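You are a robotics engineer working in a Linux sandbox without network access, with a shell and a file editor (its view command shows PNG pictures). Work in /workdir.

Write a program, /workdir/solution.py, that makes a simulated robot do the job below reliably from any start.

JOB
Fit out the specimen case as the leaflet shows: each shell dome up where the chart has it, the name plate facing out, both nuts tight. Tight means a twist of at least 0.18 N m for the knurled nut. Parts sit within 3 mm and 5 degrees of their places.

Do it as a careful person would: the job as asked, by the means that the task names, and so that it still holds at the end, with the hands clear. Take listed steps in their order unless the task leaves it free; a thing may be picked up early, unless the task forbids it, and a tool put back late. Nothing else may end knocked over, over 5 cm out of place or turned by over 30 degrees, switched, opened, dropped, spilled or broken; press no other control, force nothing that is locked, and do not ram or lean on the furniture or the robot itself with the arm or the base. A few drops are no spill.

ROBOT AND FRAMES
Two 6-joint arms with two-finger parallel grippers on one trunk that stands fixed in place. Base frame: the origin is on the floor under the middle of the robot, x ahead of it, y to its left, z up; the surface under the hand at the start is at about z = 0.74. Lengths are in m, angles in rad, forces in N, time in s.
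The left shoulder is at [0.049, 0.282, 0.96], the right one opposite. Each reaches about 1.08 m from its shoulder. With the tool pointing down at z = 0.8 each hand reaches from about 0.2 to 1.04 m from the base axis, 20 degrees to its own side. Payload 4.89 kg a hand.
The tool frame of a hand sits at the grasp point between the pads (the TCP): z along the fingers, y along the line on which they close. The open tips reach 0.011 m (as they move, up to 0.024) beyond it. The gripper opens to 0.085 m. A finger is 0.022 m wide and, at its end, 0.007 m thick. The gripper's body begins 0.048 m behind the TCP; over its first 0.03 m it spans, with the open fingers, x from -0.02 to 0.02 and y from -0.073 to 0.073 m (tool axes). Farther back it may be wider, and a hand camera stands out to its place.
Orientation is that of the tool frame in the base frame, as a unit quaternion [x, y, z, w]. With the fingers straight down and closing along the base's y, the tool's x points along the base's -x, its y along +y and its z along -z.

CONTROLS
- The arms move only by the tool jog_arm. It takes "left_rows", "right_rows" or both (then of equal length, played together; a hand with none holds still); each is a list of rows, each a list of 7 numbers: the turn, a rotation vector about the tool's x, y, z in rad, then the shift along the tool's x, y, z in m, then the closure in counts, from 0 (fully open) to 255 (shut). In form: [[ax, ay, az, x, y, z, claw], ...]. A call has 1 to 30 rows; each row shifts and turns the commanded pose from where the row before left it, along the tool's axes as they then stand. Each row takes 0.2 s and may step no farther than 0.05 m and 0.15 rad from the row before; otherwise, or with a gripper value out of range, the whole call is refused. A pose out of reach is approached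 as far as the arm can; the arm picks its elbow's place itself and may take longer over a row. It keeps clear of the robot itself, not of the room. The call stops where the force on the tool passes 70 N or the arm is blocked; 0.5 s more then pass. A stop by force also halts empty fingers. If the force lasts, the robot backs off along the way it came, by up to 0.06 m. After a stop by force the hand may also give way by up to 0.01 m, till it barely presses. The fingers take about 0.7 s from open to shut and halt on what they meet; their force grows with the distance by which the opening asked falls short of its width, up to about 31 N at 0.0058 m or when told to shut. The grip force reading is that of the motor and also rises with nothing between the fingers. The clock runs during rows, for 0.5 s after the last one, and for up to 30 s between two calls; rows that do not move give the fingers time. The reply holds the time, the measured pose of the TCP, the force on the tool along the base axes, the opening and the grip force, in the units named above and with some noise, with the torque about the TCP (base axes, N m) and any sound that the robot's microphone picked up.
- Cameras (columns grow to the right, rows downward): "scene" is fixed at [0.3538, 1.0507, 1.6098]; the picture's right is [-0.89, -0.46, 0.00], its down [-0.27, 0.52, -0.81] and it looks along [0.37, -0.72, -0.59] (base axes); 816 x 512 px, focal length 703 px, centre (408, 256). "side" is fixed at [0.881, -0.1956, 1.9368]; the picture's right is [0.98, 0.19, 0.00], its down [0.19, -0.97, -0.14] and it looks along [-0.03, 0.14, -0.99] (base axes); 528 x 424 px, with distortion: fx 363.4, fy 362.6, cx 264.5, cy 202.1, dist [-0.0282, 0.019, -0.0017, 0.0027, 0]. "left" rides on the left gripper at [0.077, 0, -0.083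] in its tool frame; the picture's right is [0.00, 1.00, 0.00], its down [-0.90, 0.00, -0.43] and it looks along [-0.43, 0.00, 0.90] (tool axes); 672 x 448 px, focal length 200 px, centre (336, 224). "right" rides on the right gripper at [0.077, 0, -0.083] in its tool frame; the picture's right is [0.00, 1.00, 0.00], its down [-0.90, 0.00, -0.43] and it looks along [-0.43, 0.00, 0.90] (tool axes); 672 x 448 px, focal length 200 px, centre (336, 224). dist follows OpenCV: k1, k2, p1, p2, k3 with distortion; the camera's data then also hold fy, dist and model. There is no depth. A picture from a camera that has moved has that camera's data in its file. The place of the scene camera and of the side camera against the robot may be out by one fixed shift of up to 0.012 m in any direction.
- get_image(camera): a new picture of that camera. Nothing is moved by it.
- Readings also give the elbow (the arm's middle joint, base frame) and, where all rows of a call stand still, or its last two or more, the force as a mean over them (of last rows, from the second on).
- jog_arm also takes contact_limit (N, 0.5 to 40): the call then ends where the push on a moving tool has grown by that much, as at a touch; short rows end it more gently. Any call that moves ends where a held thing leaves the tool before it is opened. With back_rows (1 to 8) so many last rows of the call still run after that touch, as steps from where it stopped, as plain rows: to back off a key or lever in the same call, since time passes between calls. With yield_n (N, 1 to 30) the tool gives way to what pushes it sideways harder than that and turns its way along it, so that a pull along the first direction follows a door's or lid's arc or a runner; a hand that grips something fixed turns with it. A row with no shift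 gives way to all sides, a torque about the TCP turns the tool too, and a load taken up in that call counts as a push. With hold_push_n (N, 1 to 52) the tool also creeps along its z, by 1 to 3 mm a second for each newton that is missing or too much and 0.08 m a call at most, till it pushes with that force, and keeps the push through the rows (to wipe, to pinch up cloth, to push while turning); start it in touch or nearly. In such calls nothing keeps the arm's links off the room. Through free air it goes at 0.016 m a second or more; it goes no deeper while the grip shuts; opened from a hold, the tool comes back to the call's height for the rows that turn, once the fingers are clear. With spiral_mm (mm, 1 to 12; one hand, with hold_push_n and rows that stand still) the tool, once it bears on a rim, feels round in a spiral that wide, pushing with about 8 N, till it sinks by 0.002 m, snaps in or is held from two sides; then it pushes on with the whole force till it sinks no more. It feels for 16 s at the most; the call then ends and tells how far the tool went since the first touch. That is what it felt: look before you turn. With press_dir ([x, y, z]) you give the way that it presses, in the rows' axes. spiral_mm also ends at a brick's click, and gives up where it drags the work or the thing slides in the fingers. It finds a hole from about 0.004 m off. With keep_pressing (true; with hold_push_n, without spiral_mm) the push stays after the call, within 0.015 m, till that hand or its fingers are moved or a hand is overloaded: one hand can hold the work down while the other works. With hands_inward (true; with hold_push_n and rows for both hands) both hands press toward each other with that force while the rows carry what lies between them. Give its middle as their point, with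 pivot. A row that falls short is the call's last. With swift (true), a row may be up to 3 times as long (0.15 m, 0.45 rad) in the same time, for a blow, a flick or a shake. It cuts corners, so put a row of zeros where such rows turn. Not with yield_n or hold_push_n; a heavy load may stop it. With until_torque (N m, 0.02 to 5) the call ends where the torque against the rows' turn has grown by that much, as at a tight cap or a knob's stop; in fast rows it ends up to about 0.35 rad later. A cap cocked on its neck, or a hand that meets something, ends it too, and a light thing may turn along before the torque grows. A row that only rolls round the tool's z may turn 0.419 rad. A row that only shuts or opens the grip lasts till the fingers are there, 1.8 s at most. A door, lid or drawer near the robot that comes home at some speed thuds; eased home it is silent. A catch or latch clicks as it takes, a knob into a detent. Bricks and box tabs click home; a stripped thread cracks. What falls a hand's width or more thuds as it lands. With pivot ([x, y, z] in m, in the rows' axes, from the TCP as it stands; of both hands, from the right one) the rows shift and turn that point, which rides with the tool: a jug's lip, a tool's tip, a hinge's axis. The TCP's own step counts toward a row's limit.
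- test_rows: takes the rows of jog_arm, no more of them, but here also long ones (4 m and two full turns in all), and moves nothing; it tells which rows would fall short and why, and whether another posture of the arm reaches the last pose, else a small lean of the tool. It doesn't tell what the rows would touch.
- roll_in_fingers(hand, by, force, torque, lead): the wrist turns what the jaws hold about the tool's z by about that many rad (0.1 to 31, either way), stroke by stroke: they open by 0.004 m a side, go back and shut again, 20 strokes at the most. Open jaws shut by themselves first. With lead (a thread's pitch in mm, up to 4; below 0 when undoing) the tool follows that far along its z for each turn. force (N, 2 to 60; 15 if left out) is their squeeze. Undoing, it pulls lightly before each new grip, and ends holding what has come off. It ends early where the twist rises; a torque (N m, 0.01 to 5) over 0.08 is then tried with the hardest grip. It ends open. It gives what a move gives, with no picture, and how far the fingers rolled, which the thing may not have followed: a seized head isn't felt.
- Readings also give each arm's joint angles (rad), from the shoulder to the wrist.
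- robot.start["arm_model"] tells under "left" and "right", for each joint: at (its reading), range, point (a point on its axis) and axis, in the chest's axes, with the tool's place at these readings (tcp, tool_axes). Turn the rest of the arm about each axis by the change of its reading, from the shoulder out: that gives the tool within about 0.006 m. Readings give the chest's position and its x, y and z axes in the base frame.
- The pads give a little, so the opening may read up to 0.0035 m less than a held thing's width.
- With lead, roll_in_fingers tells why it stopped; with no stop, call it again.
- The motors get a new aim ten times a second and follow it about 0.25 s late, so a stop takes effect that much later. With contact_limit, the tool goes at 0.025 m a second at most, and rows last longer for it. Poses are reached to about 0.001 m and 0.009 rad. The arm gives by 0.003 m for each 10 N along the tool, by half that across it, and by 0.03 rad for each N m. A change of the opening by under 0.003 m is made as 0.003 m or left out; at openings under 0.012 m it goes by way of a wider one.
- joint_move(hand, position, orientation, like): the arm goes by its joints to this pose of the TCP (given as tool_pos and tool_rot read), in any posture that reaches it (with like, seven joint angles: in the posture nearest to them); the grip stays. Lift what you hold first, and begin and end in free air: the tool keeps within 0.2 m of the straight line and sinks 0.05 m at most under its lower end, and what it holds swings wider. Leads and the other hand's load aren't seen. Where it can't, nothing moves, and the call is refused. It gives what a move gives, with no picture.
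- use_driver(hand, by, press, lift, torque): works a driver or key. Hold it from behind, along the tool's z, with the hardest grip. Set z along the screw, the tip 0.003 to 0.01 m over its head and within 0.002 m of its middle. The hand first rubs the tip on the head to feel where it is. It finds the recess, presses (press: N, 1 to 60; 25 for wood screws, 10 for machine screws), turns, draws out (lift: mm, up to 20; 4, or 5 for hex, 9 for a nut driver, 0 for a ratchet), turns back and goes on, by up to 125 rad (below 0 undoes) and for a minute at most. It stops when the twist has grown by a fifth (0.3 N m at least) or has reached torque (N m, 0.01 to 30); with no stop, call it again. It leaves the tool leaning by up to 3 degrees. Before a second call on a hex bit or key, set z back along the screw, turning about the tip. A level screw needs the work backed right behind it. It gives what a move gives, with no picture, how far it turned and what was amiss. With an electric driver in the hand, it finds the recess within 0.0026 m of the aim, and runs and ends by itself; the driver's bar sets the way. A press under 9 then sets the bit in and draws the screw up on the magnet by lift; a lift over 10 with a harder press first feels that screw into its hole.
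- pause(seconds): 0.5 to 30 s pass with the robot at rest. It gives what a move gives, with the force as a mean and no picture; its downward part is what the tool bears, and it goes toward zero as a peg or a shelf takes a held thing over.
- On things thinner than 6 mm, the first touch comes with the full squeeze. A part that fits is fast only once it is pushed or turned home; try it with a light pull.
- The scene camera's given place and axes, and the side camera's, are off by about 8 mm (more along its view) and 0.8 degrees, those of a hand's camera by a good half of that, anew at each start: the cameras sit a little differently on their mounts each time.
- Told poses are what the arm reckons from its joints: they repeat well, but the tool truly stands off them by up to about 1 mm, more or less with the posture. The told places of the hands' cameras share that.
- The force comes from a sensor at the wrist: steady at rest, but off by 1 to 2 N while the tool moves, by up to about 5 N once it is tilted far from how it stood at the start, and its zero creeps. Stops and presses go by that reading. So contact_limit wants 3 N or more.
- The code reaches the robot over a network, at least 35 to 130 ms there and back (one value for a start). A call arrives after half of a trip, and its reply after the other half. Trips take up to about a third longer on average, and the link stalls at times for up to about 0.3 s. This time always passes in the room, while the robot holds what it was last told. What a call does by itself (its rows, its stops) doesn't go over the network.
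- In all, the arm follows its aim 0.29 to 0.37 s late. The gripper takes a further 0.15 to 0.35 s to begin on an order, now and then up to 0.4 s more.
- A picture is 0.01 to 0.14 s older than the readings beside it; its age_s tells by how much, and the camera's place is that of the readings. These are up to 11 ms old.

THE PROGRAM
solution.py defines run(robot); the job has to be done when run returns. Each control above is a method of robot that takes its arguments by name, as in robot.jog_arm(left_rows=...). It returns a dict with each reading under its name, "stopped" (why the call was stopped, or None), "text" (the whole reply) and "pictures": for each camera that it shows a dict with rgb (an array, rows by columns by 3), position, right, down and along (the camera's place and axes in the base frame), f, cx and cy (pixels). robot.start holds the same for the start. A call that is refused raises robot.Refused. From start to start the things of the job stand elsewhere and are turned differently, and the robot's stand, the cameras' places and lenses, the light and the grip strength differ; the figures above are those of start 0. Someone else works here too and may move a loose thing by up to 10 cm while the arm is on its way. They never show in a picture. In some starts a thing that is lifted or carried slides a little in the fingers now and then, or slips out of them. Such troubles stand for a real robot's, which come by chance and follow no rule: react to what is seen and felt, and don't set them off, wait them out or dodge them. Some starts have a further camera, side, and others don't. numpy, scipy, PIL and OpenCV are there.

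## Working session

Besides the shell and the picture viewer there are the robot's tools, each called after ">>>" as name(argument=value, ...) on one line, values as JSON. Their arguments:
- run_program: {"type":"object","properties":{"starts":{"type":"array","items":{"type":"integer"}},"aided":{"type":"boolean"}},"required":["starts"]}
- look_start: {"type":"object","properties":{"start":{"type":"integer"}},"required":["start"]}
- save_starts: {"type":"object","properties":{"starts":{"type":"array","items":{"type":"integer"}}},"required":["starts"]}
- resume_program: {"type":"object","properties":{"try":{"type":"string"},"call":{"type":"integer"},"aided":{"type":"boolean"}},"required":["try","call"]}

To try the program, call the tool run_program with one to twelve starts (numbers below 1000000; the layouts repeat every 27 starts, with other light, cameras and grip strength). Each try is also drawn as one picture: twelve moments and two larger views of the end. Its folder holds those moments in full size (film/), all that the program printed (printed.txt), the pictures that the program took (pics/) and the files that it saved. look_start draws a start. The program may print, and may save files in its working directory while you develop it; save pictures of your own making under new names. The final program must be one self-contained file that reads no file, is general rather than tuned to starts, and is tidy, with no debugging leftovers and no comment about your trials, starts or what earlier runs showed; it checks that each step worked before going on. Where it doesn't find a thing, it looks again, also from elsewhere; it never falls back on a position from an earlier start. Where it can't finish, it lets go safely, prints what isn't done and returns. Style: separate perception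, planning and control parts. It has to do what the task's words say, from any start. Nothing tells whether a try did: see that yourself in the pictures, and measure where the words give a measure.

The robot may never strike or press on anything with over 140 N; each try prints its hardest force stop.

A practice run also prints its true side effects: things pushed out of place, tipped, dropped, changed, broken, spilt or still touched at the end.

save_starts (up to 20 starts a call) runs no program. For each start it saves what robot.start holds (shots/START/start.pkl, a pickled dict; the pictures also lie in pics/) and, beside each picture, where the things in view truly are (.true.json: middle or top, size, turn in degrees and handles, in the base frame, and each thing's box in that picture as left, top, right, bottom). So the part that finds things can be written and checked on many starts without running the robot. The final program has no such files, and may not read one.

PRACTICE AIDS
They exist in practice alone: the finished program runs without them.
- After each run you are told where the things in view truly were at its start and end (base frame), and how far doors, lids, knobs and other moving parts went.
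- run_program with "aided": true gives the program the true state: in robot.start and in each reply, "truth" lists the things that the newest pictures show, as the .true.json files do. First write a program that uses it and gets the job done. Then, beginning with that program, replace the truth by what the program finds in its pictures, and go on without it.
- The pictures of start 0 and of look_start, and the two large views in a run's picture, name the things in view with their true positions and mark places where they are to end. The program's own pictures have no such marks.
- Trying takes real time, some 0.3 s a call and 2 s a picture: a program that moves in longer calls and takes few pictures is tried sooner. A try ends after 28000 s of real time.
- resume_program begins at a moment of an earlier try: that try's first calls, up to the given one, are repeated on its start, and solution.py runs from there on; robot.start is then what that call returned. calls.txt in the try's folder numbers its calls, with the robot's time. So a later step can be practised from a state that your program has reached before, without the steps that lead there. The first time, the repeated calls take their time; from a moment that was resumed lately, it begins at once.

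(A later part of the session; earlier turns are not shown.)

```bash
cd /workdir; ls dev dev/src runs; wc -l dev/src/*
```

```text
dev:
an.py
ba.py
build.py
e1.py
e2.py
e3.py
ef.py
g.py
lg.sh
lib0.py
m_case.py
m_lid.py
mont.py
off.py
rect.py
src
t1.py
t10.py
t2.py
t3.py
t4.py
t5.py
t6.py
t7.py
t8.py
t9.py
x1.py
x2.py
x3.py

dev/src:
a_base.py
b_things.py
c_see.py
d_shells.py
e_plan.py
f_ctl.py
g_job.py
z_debug.py

runs:
003_start5
004_start0
005_start0
006_start0
007_start0
008_start0
009_start0
010_start1
010_start2
010_start3
010_start4
010_start5
010_start6
010_start7
010_start8
010_start9
011_start0
012_start0
013_start0
014_start0
015_start0
016_start0
017_start0
018_start0
019_start0
020_start0
021_start0
022_start0
023_start0
024_start0
025_start0
026_start100
026_start101
026_start102
026_start103
026_start104
026_start113
   80 dev/src/a_base.py
  169 dev/src/b_things.py
  388 dev/src/c_see.py
  110 dev/src/d_shells.py
  222 dev/src/e_plan.py
  122 dev/src/f_ctl.py
  537 dev/src/g_job.py
   77 dev/src/z_debug.py
 1705 total
```

```bash
cd /workdir/dev; cat src/a_base.py src/b_things.py
```

```text
"""Fits out the specimen case: dividers, shells, name plate, lid and nuts.

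Parts of this file: geometry, the things of the job, perception, planning, control, the job.
Lengths are in metres and poses are 4 x 4 matrices in the base frame unless said otherwise.
"""
from dataclasses import dataclass, field

import cv2
import numpy as np
from scipy import ndimage
from scipy.optimize import linear_sum_assignment
from scipy.spatial.transform import Rotation

# ======================================================================================
# Geometry
# ======================================================================================

MM = 0.001
DEG = np.pi / 180
TABLE = 0.74
UP = np.array([0.0, 0.0, 1.0])


def turn(vector):
    return Rotation.from_rotvec(vector).as_matrix()


def turn_vector(rotation):
    return Rotation.from_matrix(rotation).as_rotvec()


def rigid(rotation=np.eye(3), position=(0, 0, 0)):
    pose = np.eye(4)
    pose[:3, :3], pose[:3, 3] = rotation, position
    return pose


def flat(x, y, yaw=0.0, z=0.0):
    """A level pose."""
    return rigid(turn(yaw * UP), (x, y, z))


def nudge(step):
    """The pose of a small step: three shifts, then three turns."""
    return rigid(turn(step[3:]), step[:3])


def inverse(pose):
    return rigid(pose[:3, :3].T, -pose[:3, :3].T @ pose[:3, 3])


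def apply(pose, points):
    return np.asarray(points) @ pose[:3, :3].T + pose[:3, 3]


def shifted(pose, shift):
    return rigid(pose[:3, :3], pose[:3, 3] + shift)


def raised(pose, height):
    return shifted(pose, height * UP)


def at_height(pose, z):
    return raised(pose, z - pose[2, 3])


def yaw_of(pose):
    return np.arctan2(pose[1, 0], pose[0, 0])


def wrap(angle, period=2 * np.pi):
    return (angle + period / 2) % period - period / 2


def distance(a, b):
    """The level distance between two poses."""
    return float(np.hypot(*(a[:2, 3] - b[:2, 3])))


# ======================================================================================
# The things of the job. Each has its frame in the middle of its underside, x along it.
# ======================================================================================


@dataclass
class Shape:
    """Sample points on the edges of a thing, and boxes that hide what is behind them."""
    points: np.ndarray
    tangents: np.ndarray
    boxes: np.ndarray


def line(start, end, spacing=5.0):
    start, end = np.array(start, float), np.array(end, float)
    length = np.linalg.norm(end - start)
    count = max(2, round(length / spacing))
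    share = (np.arange(count)[:, None] + 0.5) / count
    return start + share * (end - start), np.tile((end - start) / length, (count, 1))


def ring(centre, radius, count):
    angle = np.arange(count) * 2 * np.pi / count
    cos, sin = np.cos(angle), np.sin(angle)
    return np.array(centre) + radius * np.c_[cos, sin, 0 * cos], np.c_[-sin, cos, 0 * cos]


def shape_from_mm(edges, boxes=()):
    return Shape(np.vstack([e[0] for e in edges]) * MM, np.vstack([e[1] for e in edges]),
                 np.array(boxes, float).reshape(-1, 2, 3) * MM)


def case_shape():
    """The front, which bears the holder of the name plate, is at -y."""
    edges = []
    for s in (1, -1):
        edges += [line((-184, s * 79.5, 38), (184, s * 79.5, 38), 7),
                  line((s * 184, -79.5, 38), (s * 184, 79.5, 38), 6)]
        for z in (38, 8):
            edges += [line((x - 26, s * 68.5, z), (x + 26, s * 68.5, z), 8) for x in range(-130, 131, 65)]
            edges += [line((s * 160, y - 28, z), (s * 160, y + 28, z), 7) for y in (-35, 35)]
        for x in SHORT_SLOTS_MM:
            edges.append(line((x - 2, s * 73, 38), (x + 2, s * 73, 38)))
            for side in (x - 3, x + 3):
                edges += [line((side, s * 69.5, 38), (side, s * 72, 38)),
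                          line((side, s * 68.5, 35), (side, s * 68.5, 11), 8)]
        edges.append(line((s * 164.5, -2, 38), (s * 164.5, 2, 38)))
        for side in (-3, 3):
            edges += [line((s * 161, side, 38), (s * 163.5, side, 38)),
                      line((s * 160, side, 35), (s * 160, side, 11), 8)]
    walls = [((-184, 68.5, 0), (184, 79.5, 38)), ((-184, -79.5, 0), (184, -68.5, 38)),
             ((160, -79.5, 0), (184, 79.5, 38)), ((-184, -79.5, 0), (-160, 79.5, 38))]
    return shape_from_mm(edges, walls)


def lid_shape():
    edges = [ring((0, 0, 24.5), 11, 24)]
    for s in (1, -1):
        edges += [line((-181.5, s * y, 7.9), (181.5, s * y, 7.9), 8) for y in (67.5, 77.5)]
        edges += [line((x, s * 68.5, 7.9), (x, s * 76.5, 7.9), 2) for x in (-181.5, 181.5)]
        edges += [ring((s * 174, 0, 4.4), 7.8, 24), ring((s * 174, 0, 4.4), 3.5, 12)]
    rails = [((-181.5, 67.5, 0), (181.5, 77.5, 7.9)), ((-181.5, -77.5, 0), (181.5, -67.5, 7.9))]
    return shape_from_mm(edges, rails)


def strip_shape(length, thickness, height, notches=()):
    """A divider or the name plate, standing on its edge; its top face is what is looked for."""
    half, side = length / 2, thickness / 2
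    ends = [-half] + [x + d for x in notches for d in (-3, 3)] + [half]
    edges = [line((x, -side + 0.8, height), (x, side - 0.8, height), 0.6) for x in ends]
    edges += [line((x, -side + 0.8, 0), (x, side - 0.8, 0), 1.2) for x in (-half, half)]
    for start, end in zip(ends[::2], ends[1::2]):
        edges += [line((start + 1, y, height), (end - 1, y, height), 3) for y in (-side, side)]
    return shape_from_mm(edges, [((-half, -side, 0), (half, side, height))])


def nut_shape():
    return shape_from_mm([ring((0, 0, 15.5), 11.7, 32), ring((0, 0, 15.5), 3, 16)])


SHORT_SLOTS_MM = (-97.5, -32.5, 32.5, 97.5)
CASE, LID, NUT = case_shape(), lid_shape(), nut_shape()
LONG_DIVIDER = strip_shape(328, 5, 26, SHORT_SLOTS_MM)
SHORT_DIVIDER = strip_shape(145, 5, 26)
PLATE = strip_shape(60, 4, 28)

CELL_HALF = np.array([30, 33]) * MM
CASE_FLOOR, CASE_TOP, STUD_TOP = 8 * MM, 38 * MM, 54 * MM
GLASS_TOP, RACK_TOP, KNOB_MIDDLE = 4 * MM, 8 * MM, np.array([0, 0, 17 * MM])
DIVIDER_HEIGHT, PLATE_HEIGHT, NUT_HEIGHT = 26 * MM, 28 * MM, 15.5 * MM

# How the parts stand in their rack, whose x runs along the long divider. The plate's text faces its -y.
RACK_LONG = flat(0, 0, 0, 8 * MM)
RACK_SHORTS = [flat(x * MM, -106 * MM, -90 * DEG, 8 * MM) for x in (-6.5, 35.5, 77.5, 119.5)]
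RACK_PLATE = flat(-70.5 * MM, -105 * MM, -90 * DEG, 8 * MM)

# Where the parts belong, in the frame of the case.
SEAT_LONG = flat(0, 0, 0, CASE_FLOOR)
SEAT_SHORTS = [flat(x * MM, 0, 90 * DEG, CASE_FLOOR) for x in SHORT_SLOTS_MM]
SEAT_PLATE = flat(0, -82 * MM, 0, 8 * MM)
SEAT_LID = flat(0, 0, 0, CASE_TOP)
SEAT_NUTS = [flat(x * MM, 0, 0, CASE_TOP + 4.4 * MM) for x in (174, -174)]


@dataclass(frozen=True)
class Piece:
    """A small loose thing. Sizes in mm; the colour is lightness, redness and yellowness against the table."""
    name: str
    length: float
    width: float
    height: float
    colour: tuple
    arms: int = 0

    @property
    def oblong(self):
        return self.length > 1.2 * self.width

    @property
    def bulk(self):
        return solid(-self.length / 2, self.length / 2, -self.width / 2, self.width / 2, self.height)

    def outline(self, scale=1.0, count=60):
        angle = np.arange(count) * 2 * np.pi / count
        swell = 0.82 + 0.20 * np.cos(self.arms * angle) if self.arms else 1.0
        return np.c_[self.length * np.cos(angle) * swell, self.width * np.sin(angle) * swell] * scale * MM / 2


SHELLS = {shell.name: shell for shell in (
    Piece("fan scallop", 36, 36, 12, (0.2, 0.25, -0.09)),
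    Piece("young paua", 48, 34, 14, (-0.55, -1.3, -0.92)),
    Piece("rock mussel", 50, 24, 14, (-0.82, -0.27, -0.84)),
    Piece("ribbed cockle", 33, 33, 16, (0.36, -0.05, -0.06)),
    Piece("sea urchin", 36, 36, 21, (-0.33, -0.27, 0.1)),
    Piece("spotted cowrie", 40, 27, 19, (-0.7, 0.21, 0.38)),
    Piece("turban snail", 32, 32, 24, (-1.25, -0.06, -0.02)),
    Piece("violet snail", 31, 31, 21, (-0.42, 0.27, -0.64)),
    Piece("cushion star", 42, 42, 12, (-0.38, 0.42, 0.8), arms=5),
    Piece("wedge clam", 44, 30, 14, (0.0, -0.02, 0.62)))}

NUTS = [Piece(f"{which} nut", 26, 26, 15.5, (-0.3, 0.35, 1.2)) for which in ("first", "second")]

# The chart, as seen from the front of the case: back row, then front row.
CHART = (("fan scallop", "young paua", "rock mussel", "ribbed cockle", "sea urchin"),
         ("spotted cowrie", "turban snail", "violet snail", "cushion star", "wedge clam"))


def cell_seat(name):
    """Where a shell belongs in the case. As in the leaflet, only the mussel lies along the case."""
    row = 0 if name in CHART[0] else 1
    across = SHELLS[name].oblong and name != "rock mussel"
    return flat((CHART[row].index(name) - 2) * 65 * MM, (35.5 - 71 * row) * MM, 90 * DEG * across, CASE_FLOOR)


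def nearest_cell(pose):
    """The middle of the cell in which a pose lies; both are in the frame of the case."""
    return min((cell_seat(name) for name in SHELLS), key=lambda seat: distance(seat, pose))


def solid(x0, x1, y0, y1, height):
    """A plain block, in mm: the room that a thing takes up."""
    return Shape(np.zeros((0, 3)), np.zeros((0, 3)), np.array([[(x0, y0, 0), (x1, y1, height)]]) * MM)


CASE_BULK = solid(-184, 184, -86, 86, 38)
LID_BULK = solid(-182, 182, -78, 78, 25)
RACK_BULK = solid(-100, 150, -180, 25, 12)
```

```bash
cd /workdir/dev; cat src/c_see.py
```

```text
# ======================================================================================
# Perception
# ======================================================================================

CAMERA_AXES = np.array([[0, 1, 0], [-0.9026, 0, -0.4304], [-0.4304, 0, 0.9026]]).T
CAMERA_MOUNT = rigid(Rotation.from_matrix(CAMERA_AXES).as_matrix(), (0.0769, 0, -0.0832))

FINGER_HALF_WIDTH = 11 * MM

# Standard deviations that tell a fit what may change: three shifts, then three turns.
ON_TABLE = np.array([0.02, 0.02, 0, 0, 0, 0.1])
ROUND_ON_TABLE = np.array([0.02, 0.02, 0, 0, 0, 0])
MOUNT_ERROR = np.array([0.005, 0.005, 0.005, 0.012, 0.012, 0.012])


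def tip_reach(gap):
    """How far the fingertips stand beyond the TCP at an opening."""
    return np.interp(gap / MM, (0, 18, 28, 45, 65, 85), (23.7, 24.1, 23.3, 21.7, 17.4, 10.5)) * MM


class Camera:
    """A hand camera: its pose in the tool frame, which calibration corrects."""

    def __init__(self):
        self.mount = CAMERA_MOUNT.copy()


class View:
    """One picture of a hand camera, with the pose of the tool that took it."""

    def __init__(self, picture, camera, tcp, gap):
        axes = Rotation.from_matrix(np.array([picture[k] for k in ("right", "down", "along")]).T)
        self.tool = rigid(axes.as_matrix() @ CAMERA_MOUNT[:3, :3].T, tcp)
        self.camera = camera
        self.rgb = np.asarray(picture["rgb"], np.float32)
        self.focal, self.centre = picture["f"], np.array([picture["cx"], picture["cy"]])
        self.clear = self._clear_of_gripper(gap)

    @property
    def pose(self):
        return self.tool @ self.camera.mount

    def project(self, points, pose=None):
        local = apply(inverse(self.pose if pose is None else pose), points)
        return local[..., :2] / np.maximum(local[..., 2:], 1e-3) * self.focal + self.centre

    def sees(self, pixels):
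        size = np.array(self.clear.shape[::-1]) - 1
        column, row = np.moveaxis(np.clip(np.round(pixels), 0, size).astype(int), -1, 0)
        return self.clear[row, column]

    def sample(self, pixels, image=None):
        pixels = np.clip(pixels, -9, 9999).astype(np.float32)
        return cv2.remap(self.rgb if image is None else image, pixels[..., 0], pixels[..., 1],
                         cv2.INTER_CUBIC, borderMode=cv2.BORDER_REPLICATE)

    def _clear_of_gripper(self, gap):
        """The pixels that show the room: the gripper is what is black and joins the lower border."""
        dark = cv2.blur(self.rgb.max(axis=2), (3, 3)) < 48
        tip_row = self.project((FINGER_HALF_WIDTH, 0, tip_reach(gap)), self.camera.mount)[1]
        dark[:int(tip_row)] = False
        labels, _ = ndimage.label(ndimage.binary_opening(dark, np.ones((3, 3))))
        hidden = np.isin(labels, labels[-3][labels[-3] > 0]).astype(np.uint8)
        for side in (1, -1):
            corners = [(x, side * (gap / 2 + y), tip_reach(gap) - z)
                       for x in (-0.0115, 0.0115) for y in (-0.001, 0.009) for z in (0, 0.045)]
            outline = cv2.convexHull(self.project(corners, self.camera.mount).astype(np.int32))
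            cv2.fillConvexPoly(hidden, outline, 1)
        clear = cv2.dilate(hidden, np.ones((9, 9))) == 0
        clear[:4], clear[-4:], clear[:, :4], clear[:, -4:] = False, False, False, False
        return clear

    def table_colour(self):
        """The commonest colour on the table, as logarithms."""
        grid = Grid((0.62, -0.62), (1.02, 0.62), 8 * MM)
        pixels = self.project(grid.points(TABLE))
        colours = np.log(np.maximum(self.sample(pixels)[self.sees(pixels)], 0) + 8)
        colour = np.median(colours, axis=0)
        for _ in range(3):
            tint = colours - colour
            off = np.ptp(tint, axis=1) + 0.3 * abs(tint.mean(axis=1))
            colour = np.median(colours[off <= np.quantile(off, 0.4)], axis=0)
        return colour


class Grid:
    """A level raster: rows run along y and columns along x."""

    def __init__(self, low, high, step):
        self.low, self.step = np.array(low, float), step
        self.xs, self.ys = (np.arange(a, b, step) for a, b in zip(low, high))

    @classmethod
    def around(cls, pose, half, step):
        return cls(pose[:2, 3] - half, pose[:2, 3] + half + step / 2, step)

    def points(self, z):
        x, y = np.meshgrid(self.xs, self.ys)
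        return np.dstack([x, y, np.full_like(x, z)])

    def place(self, row, column):
        return self.low + self.step * np.array([column, row])


def top_down(view, grid, z):
    """The picture laid on a level plane: colours as logarithms against the table's, and where it is valid."""
    pixels = view.project(grid.points(z))
    colours = np.log(np.maximum(view.sample(pixels), 0) + 8) - view.table_colour()
    return colours.astype(np.float32), view.sees(pixels)


def redness(colours):
    return colours[..., 0] - colours[..., 1]


def yellowness(colours):
    return (colours[..., 0] + colours[..., 1]) / 2 - colours[..., 2]


def edge_field(colours, valid):
    """Edges as complex numbers: twice their direction as the angle, and a strength that saturates."""
    smooth = cv2.GaussianBlur(colours, (0, 0), 0.7)
    slope = cv2.Sobel(smooth, -1, 1, 0) + 1j * cv2.Sobel(smooth, -1, 0, 1)
    doubled = -(slope ** 2).sum(axis=2)
    return doubled / (abs(doubled) + 0.25) * ndimage.binary_erosion(valid, iterations=2)


# ---- Finding things roughly: a pattern of edges and colour is slid over the top-down picture.


@dataclass
class Pattern:
    height: float
    edges: list
    tint: object
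    tinted: list
    plain: list


def box_points(x0, x1, y0, y1):
    x, y = np.meshgrid(np.arange(x0, x1 + 0.1, 2.0), np.arange(y0, y1 + 0.1, 2.0))
    return np.c_[x.ravel(), y.ravel()] * MM


def top_edges(shape, pose, height):
    points = apply(pose, shape.points)
    on_top = (abs(points[:, 2] - height) < 4 * MM) & (abs(shape.tangents[:, 2]) < 0.5)
    return np.c_[points[on_top, :2], (shape.tangents @ pose[:3, :3].T)[on_top, :2]]


CASE_PATTERN = Pattern(
    CASE_TOP, [top_edges(CASE, np.eye(4), CASE_TOP)], redness,
    [box_points(-182, 182, y, y + 8) for y in (-78, 70)] + [box_points(x, x + 20, -70, 70) for x in (-182, 162)],
    [box_points(-120, 120, -30, 30)])
LID_PATTERN = Pattern(
    8 * MM, [top_edges(LID, np.eye(4), 8 * MM)], redness,
    [box_points(-180, 180, y, y + 6) for y in (-75.5, 69.5)],
    [box_points(-180, 180, y, y + 4) for y in (-88, -61, 57, 84)]
    + [box_points(x, x + 20, y, y + 6) for x in (-206, 186) for y in (-75.5, 69.5)])
RACK_PATTERN = Pattern(
    34 * MM, [top_edges(LONG_DIVIDER, RACK_LONG, 34 * MM)]
    + [top_edges(SHORT_DIVIDER, pose, 34 * MM) for pose in RACK_SHORTS], yellowness,
    [box_points(-160, 160, -2, 2), box_points(-70, 110, -150, -20)],
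    [box_points(-170, -130, -170, -50), box_points(-100, 130, -240, -205)])


def stamp(points, weights, yaw, step):
    """Weighted points, turned by the yaw, as a kernel."""
    cells = points @ turn(yaw * UP)[:2, :2].T / step
    half = int(abs(cells).max()) + 3
    kernel = np.zeros((2 * half + 1, 2 * half + 1), np.float32)
    column, row = (np.round(cells).astype(int) + half).T
    np.add.at(kernel, (row, column), weights)
    return cv2.GaussianBlur(kernel, (0, 0), 0.8)


def slide_pattern(pattern, views, grid, yaws, blank=(), ground=TABLE):
    """The pose in which the pattern matches best, and how well (about 1 for a clear match)."""
    edges, tint, count = 0, 0, 1e-6
    for view in views:
        colours, valid = top_down(view, grid, ground + pattern.height)
        points = grid.points(ground + pattern.height).reshape(-1, 3)
        valid &= ~hidden_behind(points, view.pose[:3, 3], blank, -3 * MM).reshape(valid.shape)
        edges = edges + edge_field(colours, valid)
        tint = tint + np.clip(pattern.tint(colours) / 0.3, 0, 1) * valid
        count = count + valid
    layers = [(layer / count).astype(np.float32) for layer in (edges.real, edges.imag, tint)]
    outline, tinted, plain = (np.vstack(part) for part in (pattern.edges, pattern.tinted, pattern.plain))
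    patches = np.vstack([tinted, plain])
    signs = np.r_[np.full(len(tinted), 1 / len(tinted)), np.full(len(plain), -1 / len(plain))]
    best = (-np.inf, None)
    for yaw in yaws:
        doubled = 2 * (np.arctan2(outline[:, 3], outline[:, 2]) + yaw)
        kernels = [stamp(outline[:, :2], part(doubled) / len(outline), yaw, grid.step) for part in (np.cos, np.sin)]
        kernels.append(stamp(patches, 0.5 * signs, yaw, grid.step))
        score = sum(cv2.filter2D(layer, -1, kernel, borderType=cv2.BORDER_CONSTANT)
                    for layer, kernel in zip(layers, kernels))
        cell = np.unravel_index(score.argmax(), score.shape)
        if score[cell] > best[0]:
            best = (float(score[cell]), flat(*grid.place(*cell), yaw, ground))
    return best[1], best[0]


def find_pattern(pattern, views, yaw, blank=()):
    """Searches the whole table for a thing that is turned by about that yaw."""
    table = Grid((0.5, -0.8), (1.15, 0.6), 4 * MM)
    pose, _ = slide_pattern(pattern, views, table, yaw + np.arange(-36, 37, 2) * DEG, blank)
    near = Grid.around(pose, 0.27, 1.5 * MM)
    return slide_pattern(pattern, views, near, yaw_of(pose) + np.arange(-2, 2.1, 0.5) * DEG, blank)


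# ---- Finding things exactly: their edges are fitted to the edges in the pictures.


@dataclass(eq=False)
class Body:
    """A shape at a pose; `freedom` holds how far a fit may move it, in its own frame."""
    shape: Shape
    pose: np.ndarray
    freedom: np.ndarray = field(default_factory=lambda: np.zeros(6))
    support: float = 0.0
    seen: int = 0


def hidden_behind(points, eye, bodies, inset=0.4 * MM):
    hidden = np.zeros(len(points), bool)
    for body in bodies:
        local = apply(inverse(body.pose), points)
        ray = apply(inverse(body.pose), eye) - local + 1e-12
        for low, high in body.shape.boxes:
            first, second = (low + inset - local) / ray, (high - inset - local) / ray
            enter, leave = np.minimum(first, second).max(axis=1), np.maximum(first, second).min(axis=1)
            hidden |= (enter < leave) & (leave > 0) & (enter < 1)
    return hidden


def measure_edges(view, body, bodies, reach):
    """For each visible edge point: its index, the edge found across it, the normal and a weight."""
    points = apply(body.pose, body.shape.points)
    pixels = view.project(points)
    along = view.project(points + body.shape.tangents @ body.pose[:3, :3].T * 1e-4) - pixels
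    along /= np.linalg.norm(along, axis=1, keepdims=True) + 1e-12
    index = np.flatnonzero(view.sees(pixels) & ~hidden_behind(points, view.pose[:3, 3], bodies))
    if not len(index):
        return index, np.zeros((0, 2)), np.zeros((0, 2)), np.zeros(0)
    pixels, along = pixels[index], along[index]
    normal = np.c_[-along[:, 1], along[:, 0]]
    offsets = np.arange(-reach - 1, reach + 1.01, 0.25)
    profile = sum(view.sample(pixels[:, None] + offsets[:, None] * normal[:, None] + k * along[:, None])
                  for k in (-1, 0, 1)) / 3
    change = profile[:, 6:] - profile[:, :-6]
    strength, offsets = np.linalg.norm(change, axis=2), offsets[4:-4]
    before, middle, after = strength[:, :-2], strength[:, 1:-1], strength[:, 2:]
    merit = np.sqrt(middle) * (middle >= before) * (middle > after) * np.exp(-0.5 * (offsets / reach) ** 2)
    pick = (np.arange(len(index)), merit.argmax(axis=1))
    before, middle, after = before[pick], middle[pick], after[pick]
    offset = offsets[pick[1]] + 0.125 * (before - after) / np.minimum(before - 2 * middle + after, -1e-6)
    weight = np.clip(middle / 50, 0, 1) * (middle > 8) * (merit[pick] > 0)
    brighter = np.where(change[:, 1:-1][pick].sum(axis=1) > 0, 1, -1)
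    return index, pixels + np.clip(offset, -reach, reach)[:, None] * normal, normal * brighter[:, None], weight


def solve_robustly(misfit, weights, size, scale):
    """Gauss-Newton with a Cauchy loss; the unknowns are scaled so that each has a prior of 0 +- 1."""
    unknowns = np.zeros(size)
    for _ in range(2):
        errors = misfit(unknowns)
        slopes = np.column_stack([(misfit(unknowns + 1e-3 * unit) - errors) / 1e-3 for unit in np.eye(size)])
        step = np.zeros(size)
        for _ in range(8):
            trust = weights / (1 + ((errors + slopes @ step) / scale) ** 2) / 0.5 ** 2
            step = -np.linalg.solve(slopes.T * trust @ slopes + np.eye(size), slopes.T * trust @ errors + unknowns)
        unknowns = unknowns + step
    return unknowns


def fit(bodies, views, reaches=(4, 2.5, 1.5, 1.5), remount=False):
    """Moves the free bodies (and, with remount, the views' camera) until their edges match the pictures."""
    free = [body for body in bodies if body.freedom.any()]
    scales = np.concatenate([body.freedom for body in free] + [MOUNT_ERROR * remount, [0.2]])
    used = np.flatnonzero(scales)

    def unpack(unknowns):
        steps = np.zeros(len(scales))
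        steps[used] = unknowns * scales[used]
        poses = [body.pose @ nudge(steps[6 * k:6 * k + 6]) for k, body in enumerate(free)]
        return poses, nudge(steps[-7:-1]), steps[-1]

    for reach in reaches:
        found = [(k, view, *measure_edges(view, body, bodies, reach)) for k, body in enumerate(free) for view in views]

        def misfits(unknowns):
            poses, correction, bloom = unpack(unknowns)
            return [((view.project(apply(poses[k], free[k].shape.points[index]), view.pose @ correction) - edge)
                     * normal).sum(axis=1) + bloom for k, view, index, edge, normal, _ in found]

        weights = np.concatenate([entry[-1] for entry in found])
        unknowns = solve_robustly(lambda u: np.concatenate(misfits(u)), weights, len(used), reach / 4)
        errors = misfits(unknowns)
        poses, correction, _ = unpack(unknowns)
        for k, body in enumerate(free):
            matched = np.concatenate([(abs(error) < 0.7) & (entry[-1] > 0)
                                      for error, entry in zip(errors, found) if entry[0] == k])
            body.pose, body.seen, body.support = poses[k], len(matched), matched.sum() / max(len(matched), 1)
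        if remount:
            views[0].camera.mount = views[0].camera.mount @ correction


def hunt(body, view, steps, centre):
    """Fits a body that may have slid: the likeliest of the steps, about that centre in its own frame, are tried."""
    edges = edge_field(np.log(view.rgb + 8), view.clear)
    edges = cv2.GaussianBlur(np.dstack([edges.real, edges.imag]).astype(np.float32), (0, 0), 1.2)
    points = apply(body.pose, body.shape.points)
    along = view.project(points + body.shape.tangents @ body.pose[:3, :3].T * 1e-4) - view.project(points)
    doubled = 2 * np.arctan2(along[:, 1], along[:, 0])
    turns = Rotation.from_rotvec(steps[:, 3:]).as_matrix()
    moved = (body.shape.points - centre) @ turns.transpose(0, 2, 1) + centre + steps[:, None, :3]
    pixels = view.project(apply(body.pose, moved))
    merit = (view.sample(pixels, edges) * np.c_[np.cos(doubled), np.sin(doubled)]).sum(axis=(1, 2))
    pivot, trials = rigid(position=centre), [Body(body.shape, body.pose, body.freedom)]
    for _ in range(8):
        best = merit.argmax()
        trials.append(Body(body.shape, body.pose @ pivot @ nudge(steps[best]) @ inverse(pivot), body.freedom))
        merit[np.median(abs(pixels - pixels[best]).sum(axis=2), axis=1) < 2] = -np.inf
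    for trial in trials:
        fit([trial], [view], (4, 2.5, 1.5, 1.5))
    best = max(trials, key=lambda trial: trial.support)
    body.pose, body.support, body.seen = best.pose, best.support, best.seen


def steps_within(spans, counts):
    """All steps on a raster: three shifts and three turns, each to either side by its span."""
    axes = [np.linspace(-span, span, count) if count > 1 else [0] for span, count in zip(spans, counts)]
    return np.stack(np.meshgrid(*axes), axis=-1).reshape(-1, 6)


def end_shift(view, strip, start, limit):
    """How far along its length a strip lies from its pose, by where its top face, lit or shaded, should start."""
    top, step = strip.shape.boxes[0, 1, 2], 0.1 * MM
    along = np.arange(-limit - 30 * step, limit + 60 * step, step)
    points = np.stack([np.c_[start + along, np.full((len(along), 2), (y, top))] for y in (-MM, 0, MM)])
    colours = view.sample(view.project(apply(strip.pose, points))).mean(axis=0)
    for k in range(len(along) - 60, 30, -1):
        face, near = colours[k + 25:k + 55].mean(axis=0), colours[k - 10:k + 25]
        shade = np.clip(near @ face / (face @ face), 0.8, 1.1)
        foreign = np.linalg.norm(near - shade[:, None] * face, axis=1)
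        if foreign[10] > 0.08 * np.linalg.norm(face):
            return along[k - 10 + np.flatnonzero(foreign > foreign.max() / 2)[-1]]
    return None


def case_in_one_view(view, rough):
    """The case as a camera that is not calibrated shows it, or None."""
    near, yaws = Grid.around(rough, 0.25, 2 * MM), yaw_of(rough) + np.arange(-3, 3.1, 1) * DEG
    best = None
    for lift in (0, -5, 5, -10, 10):
        pose, _ = slide_pattern(CASE_PATTERN, [view], near, yaws, ground=TABLE + lift * MM)
        case = Body(CASE, pose, np.array([0.01, 0.01, 0.005, 0.015, 0.015, 0.03]))
        fit([case], [view], (5, 4, 3, 2, 1.5))
        if distance(case.pose, rough) < 0.05 and case.support > (best.support if best else 0.65):
            best = case
        if best and best.support > 0.85:
            break
    return best


def calibrate(views, rough):
    """Corrects the views' camera against the case, whose rough pose is given. Returns the fitted case."""
    camera, case, targets = views[0].camera, Body(CASE, rough, ON_TABLE), {}

    def misfit(unknowns):
        pose, mount = rough @ nudge(unknowns[:6] * ON_TABLE), CAMERA_MOUNT @ nudge(unknowns[6:] * MOUNT_ERROR)
        return np.concatenate([(view.project(apply(pose, points), view.tool @ mount) - pixels).ravel()
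                               for view, (points, pixels) in targets.items()])

    for view in views + views:
        alone = view not in targets and case_in_one_view(view, case.pose)
        if alone:
            pixels = view.project(apply(alone.pose, CASE.points))
            targets[view] = CASE.points[view.sees(pixels)], pixels[view.sees(pixels)]
            unknowns = solve_robustly(misfit, 0.01, 12, 3.0)
            case.pose = rough @ nudge(unknowns[:6] * ON_TABLE)
            camera.mount = CAMERA_MOUNT @ nudge(unknowns[6:] * MOUNT_ERROR)
    if len(targets) >= 3:
        fit([case], views, (3, 2, 1.5, 1.5), remount=True)
    return case
```

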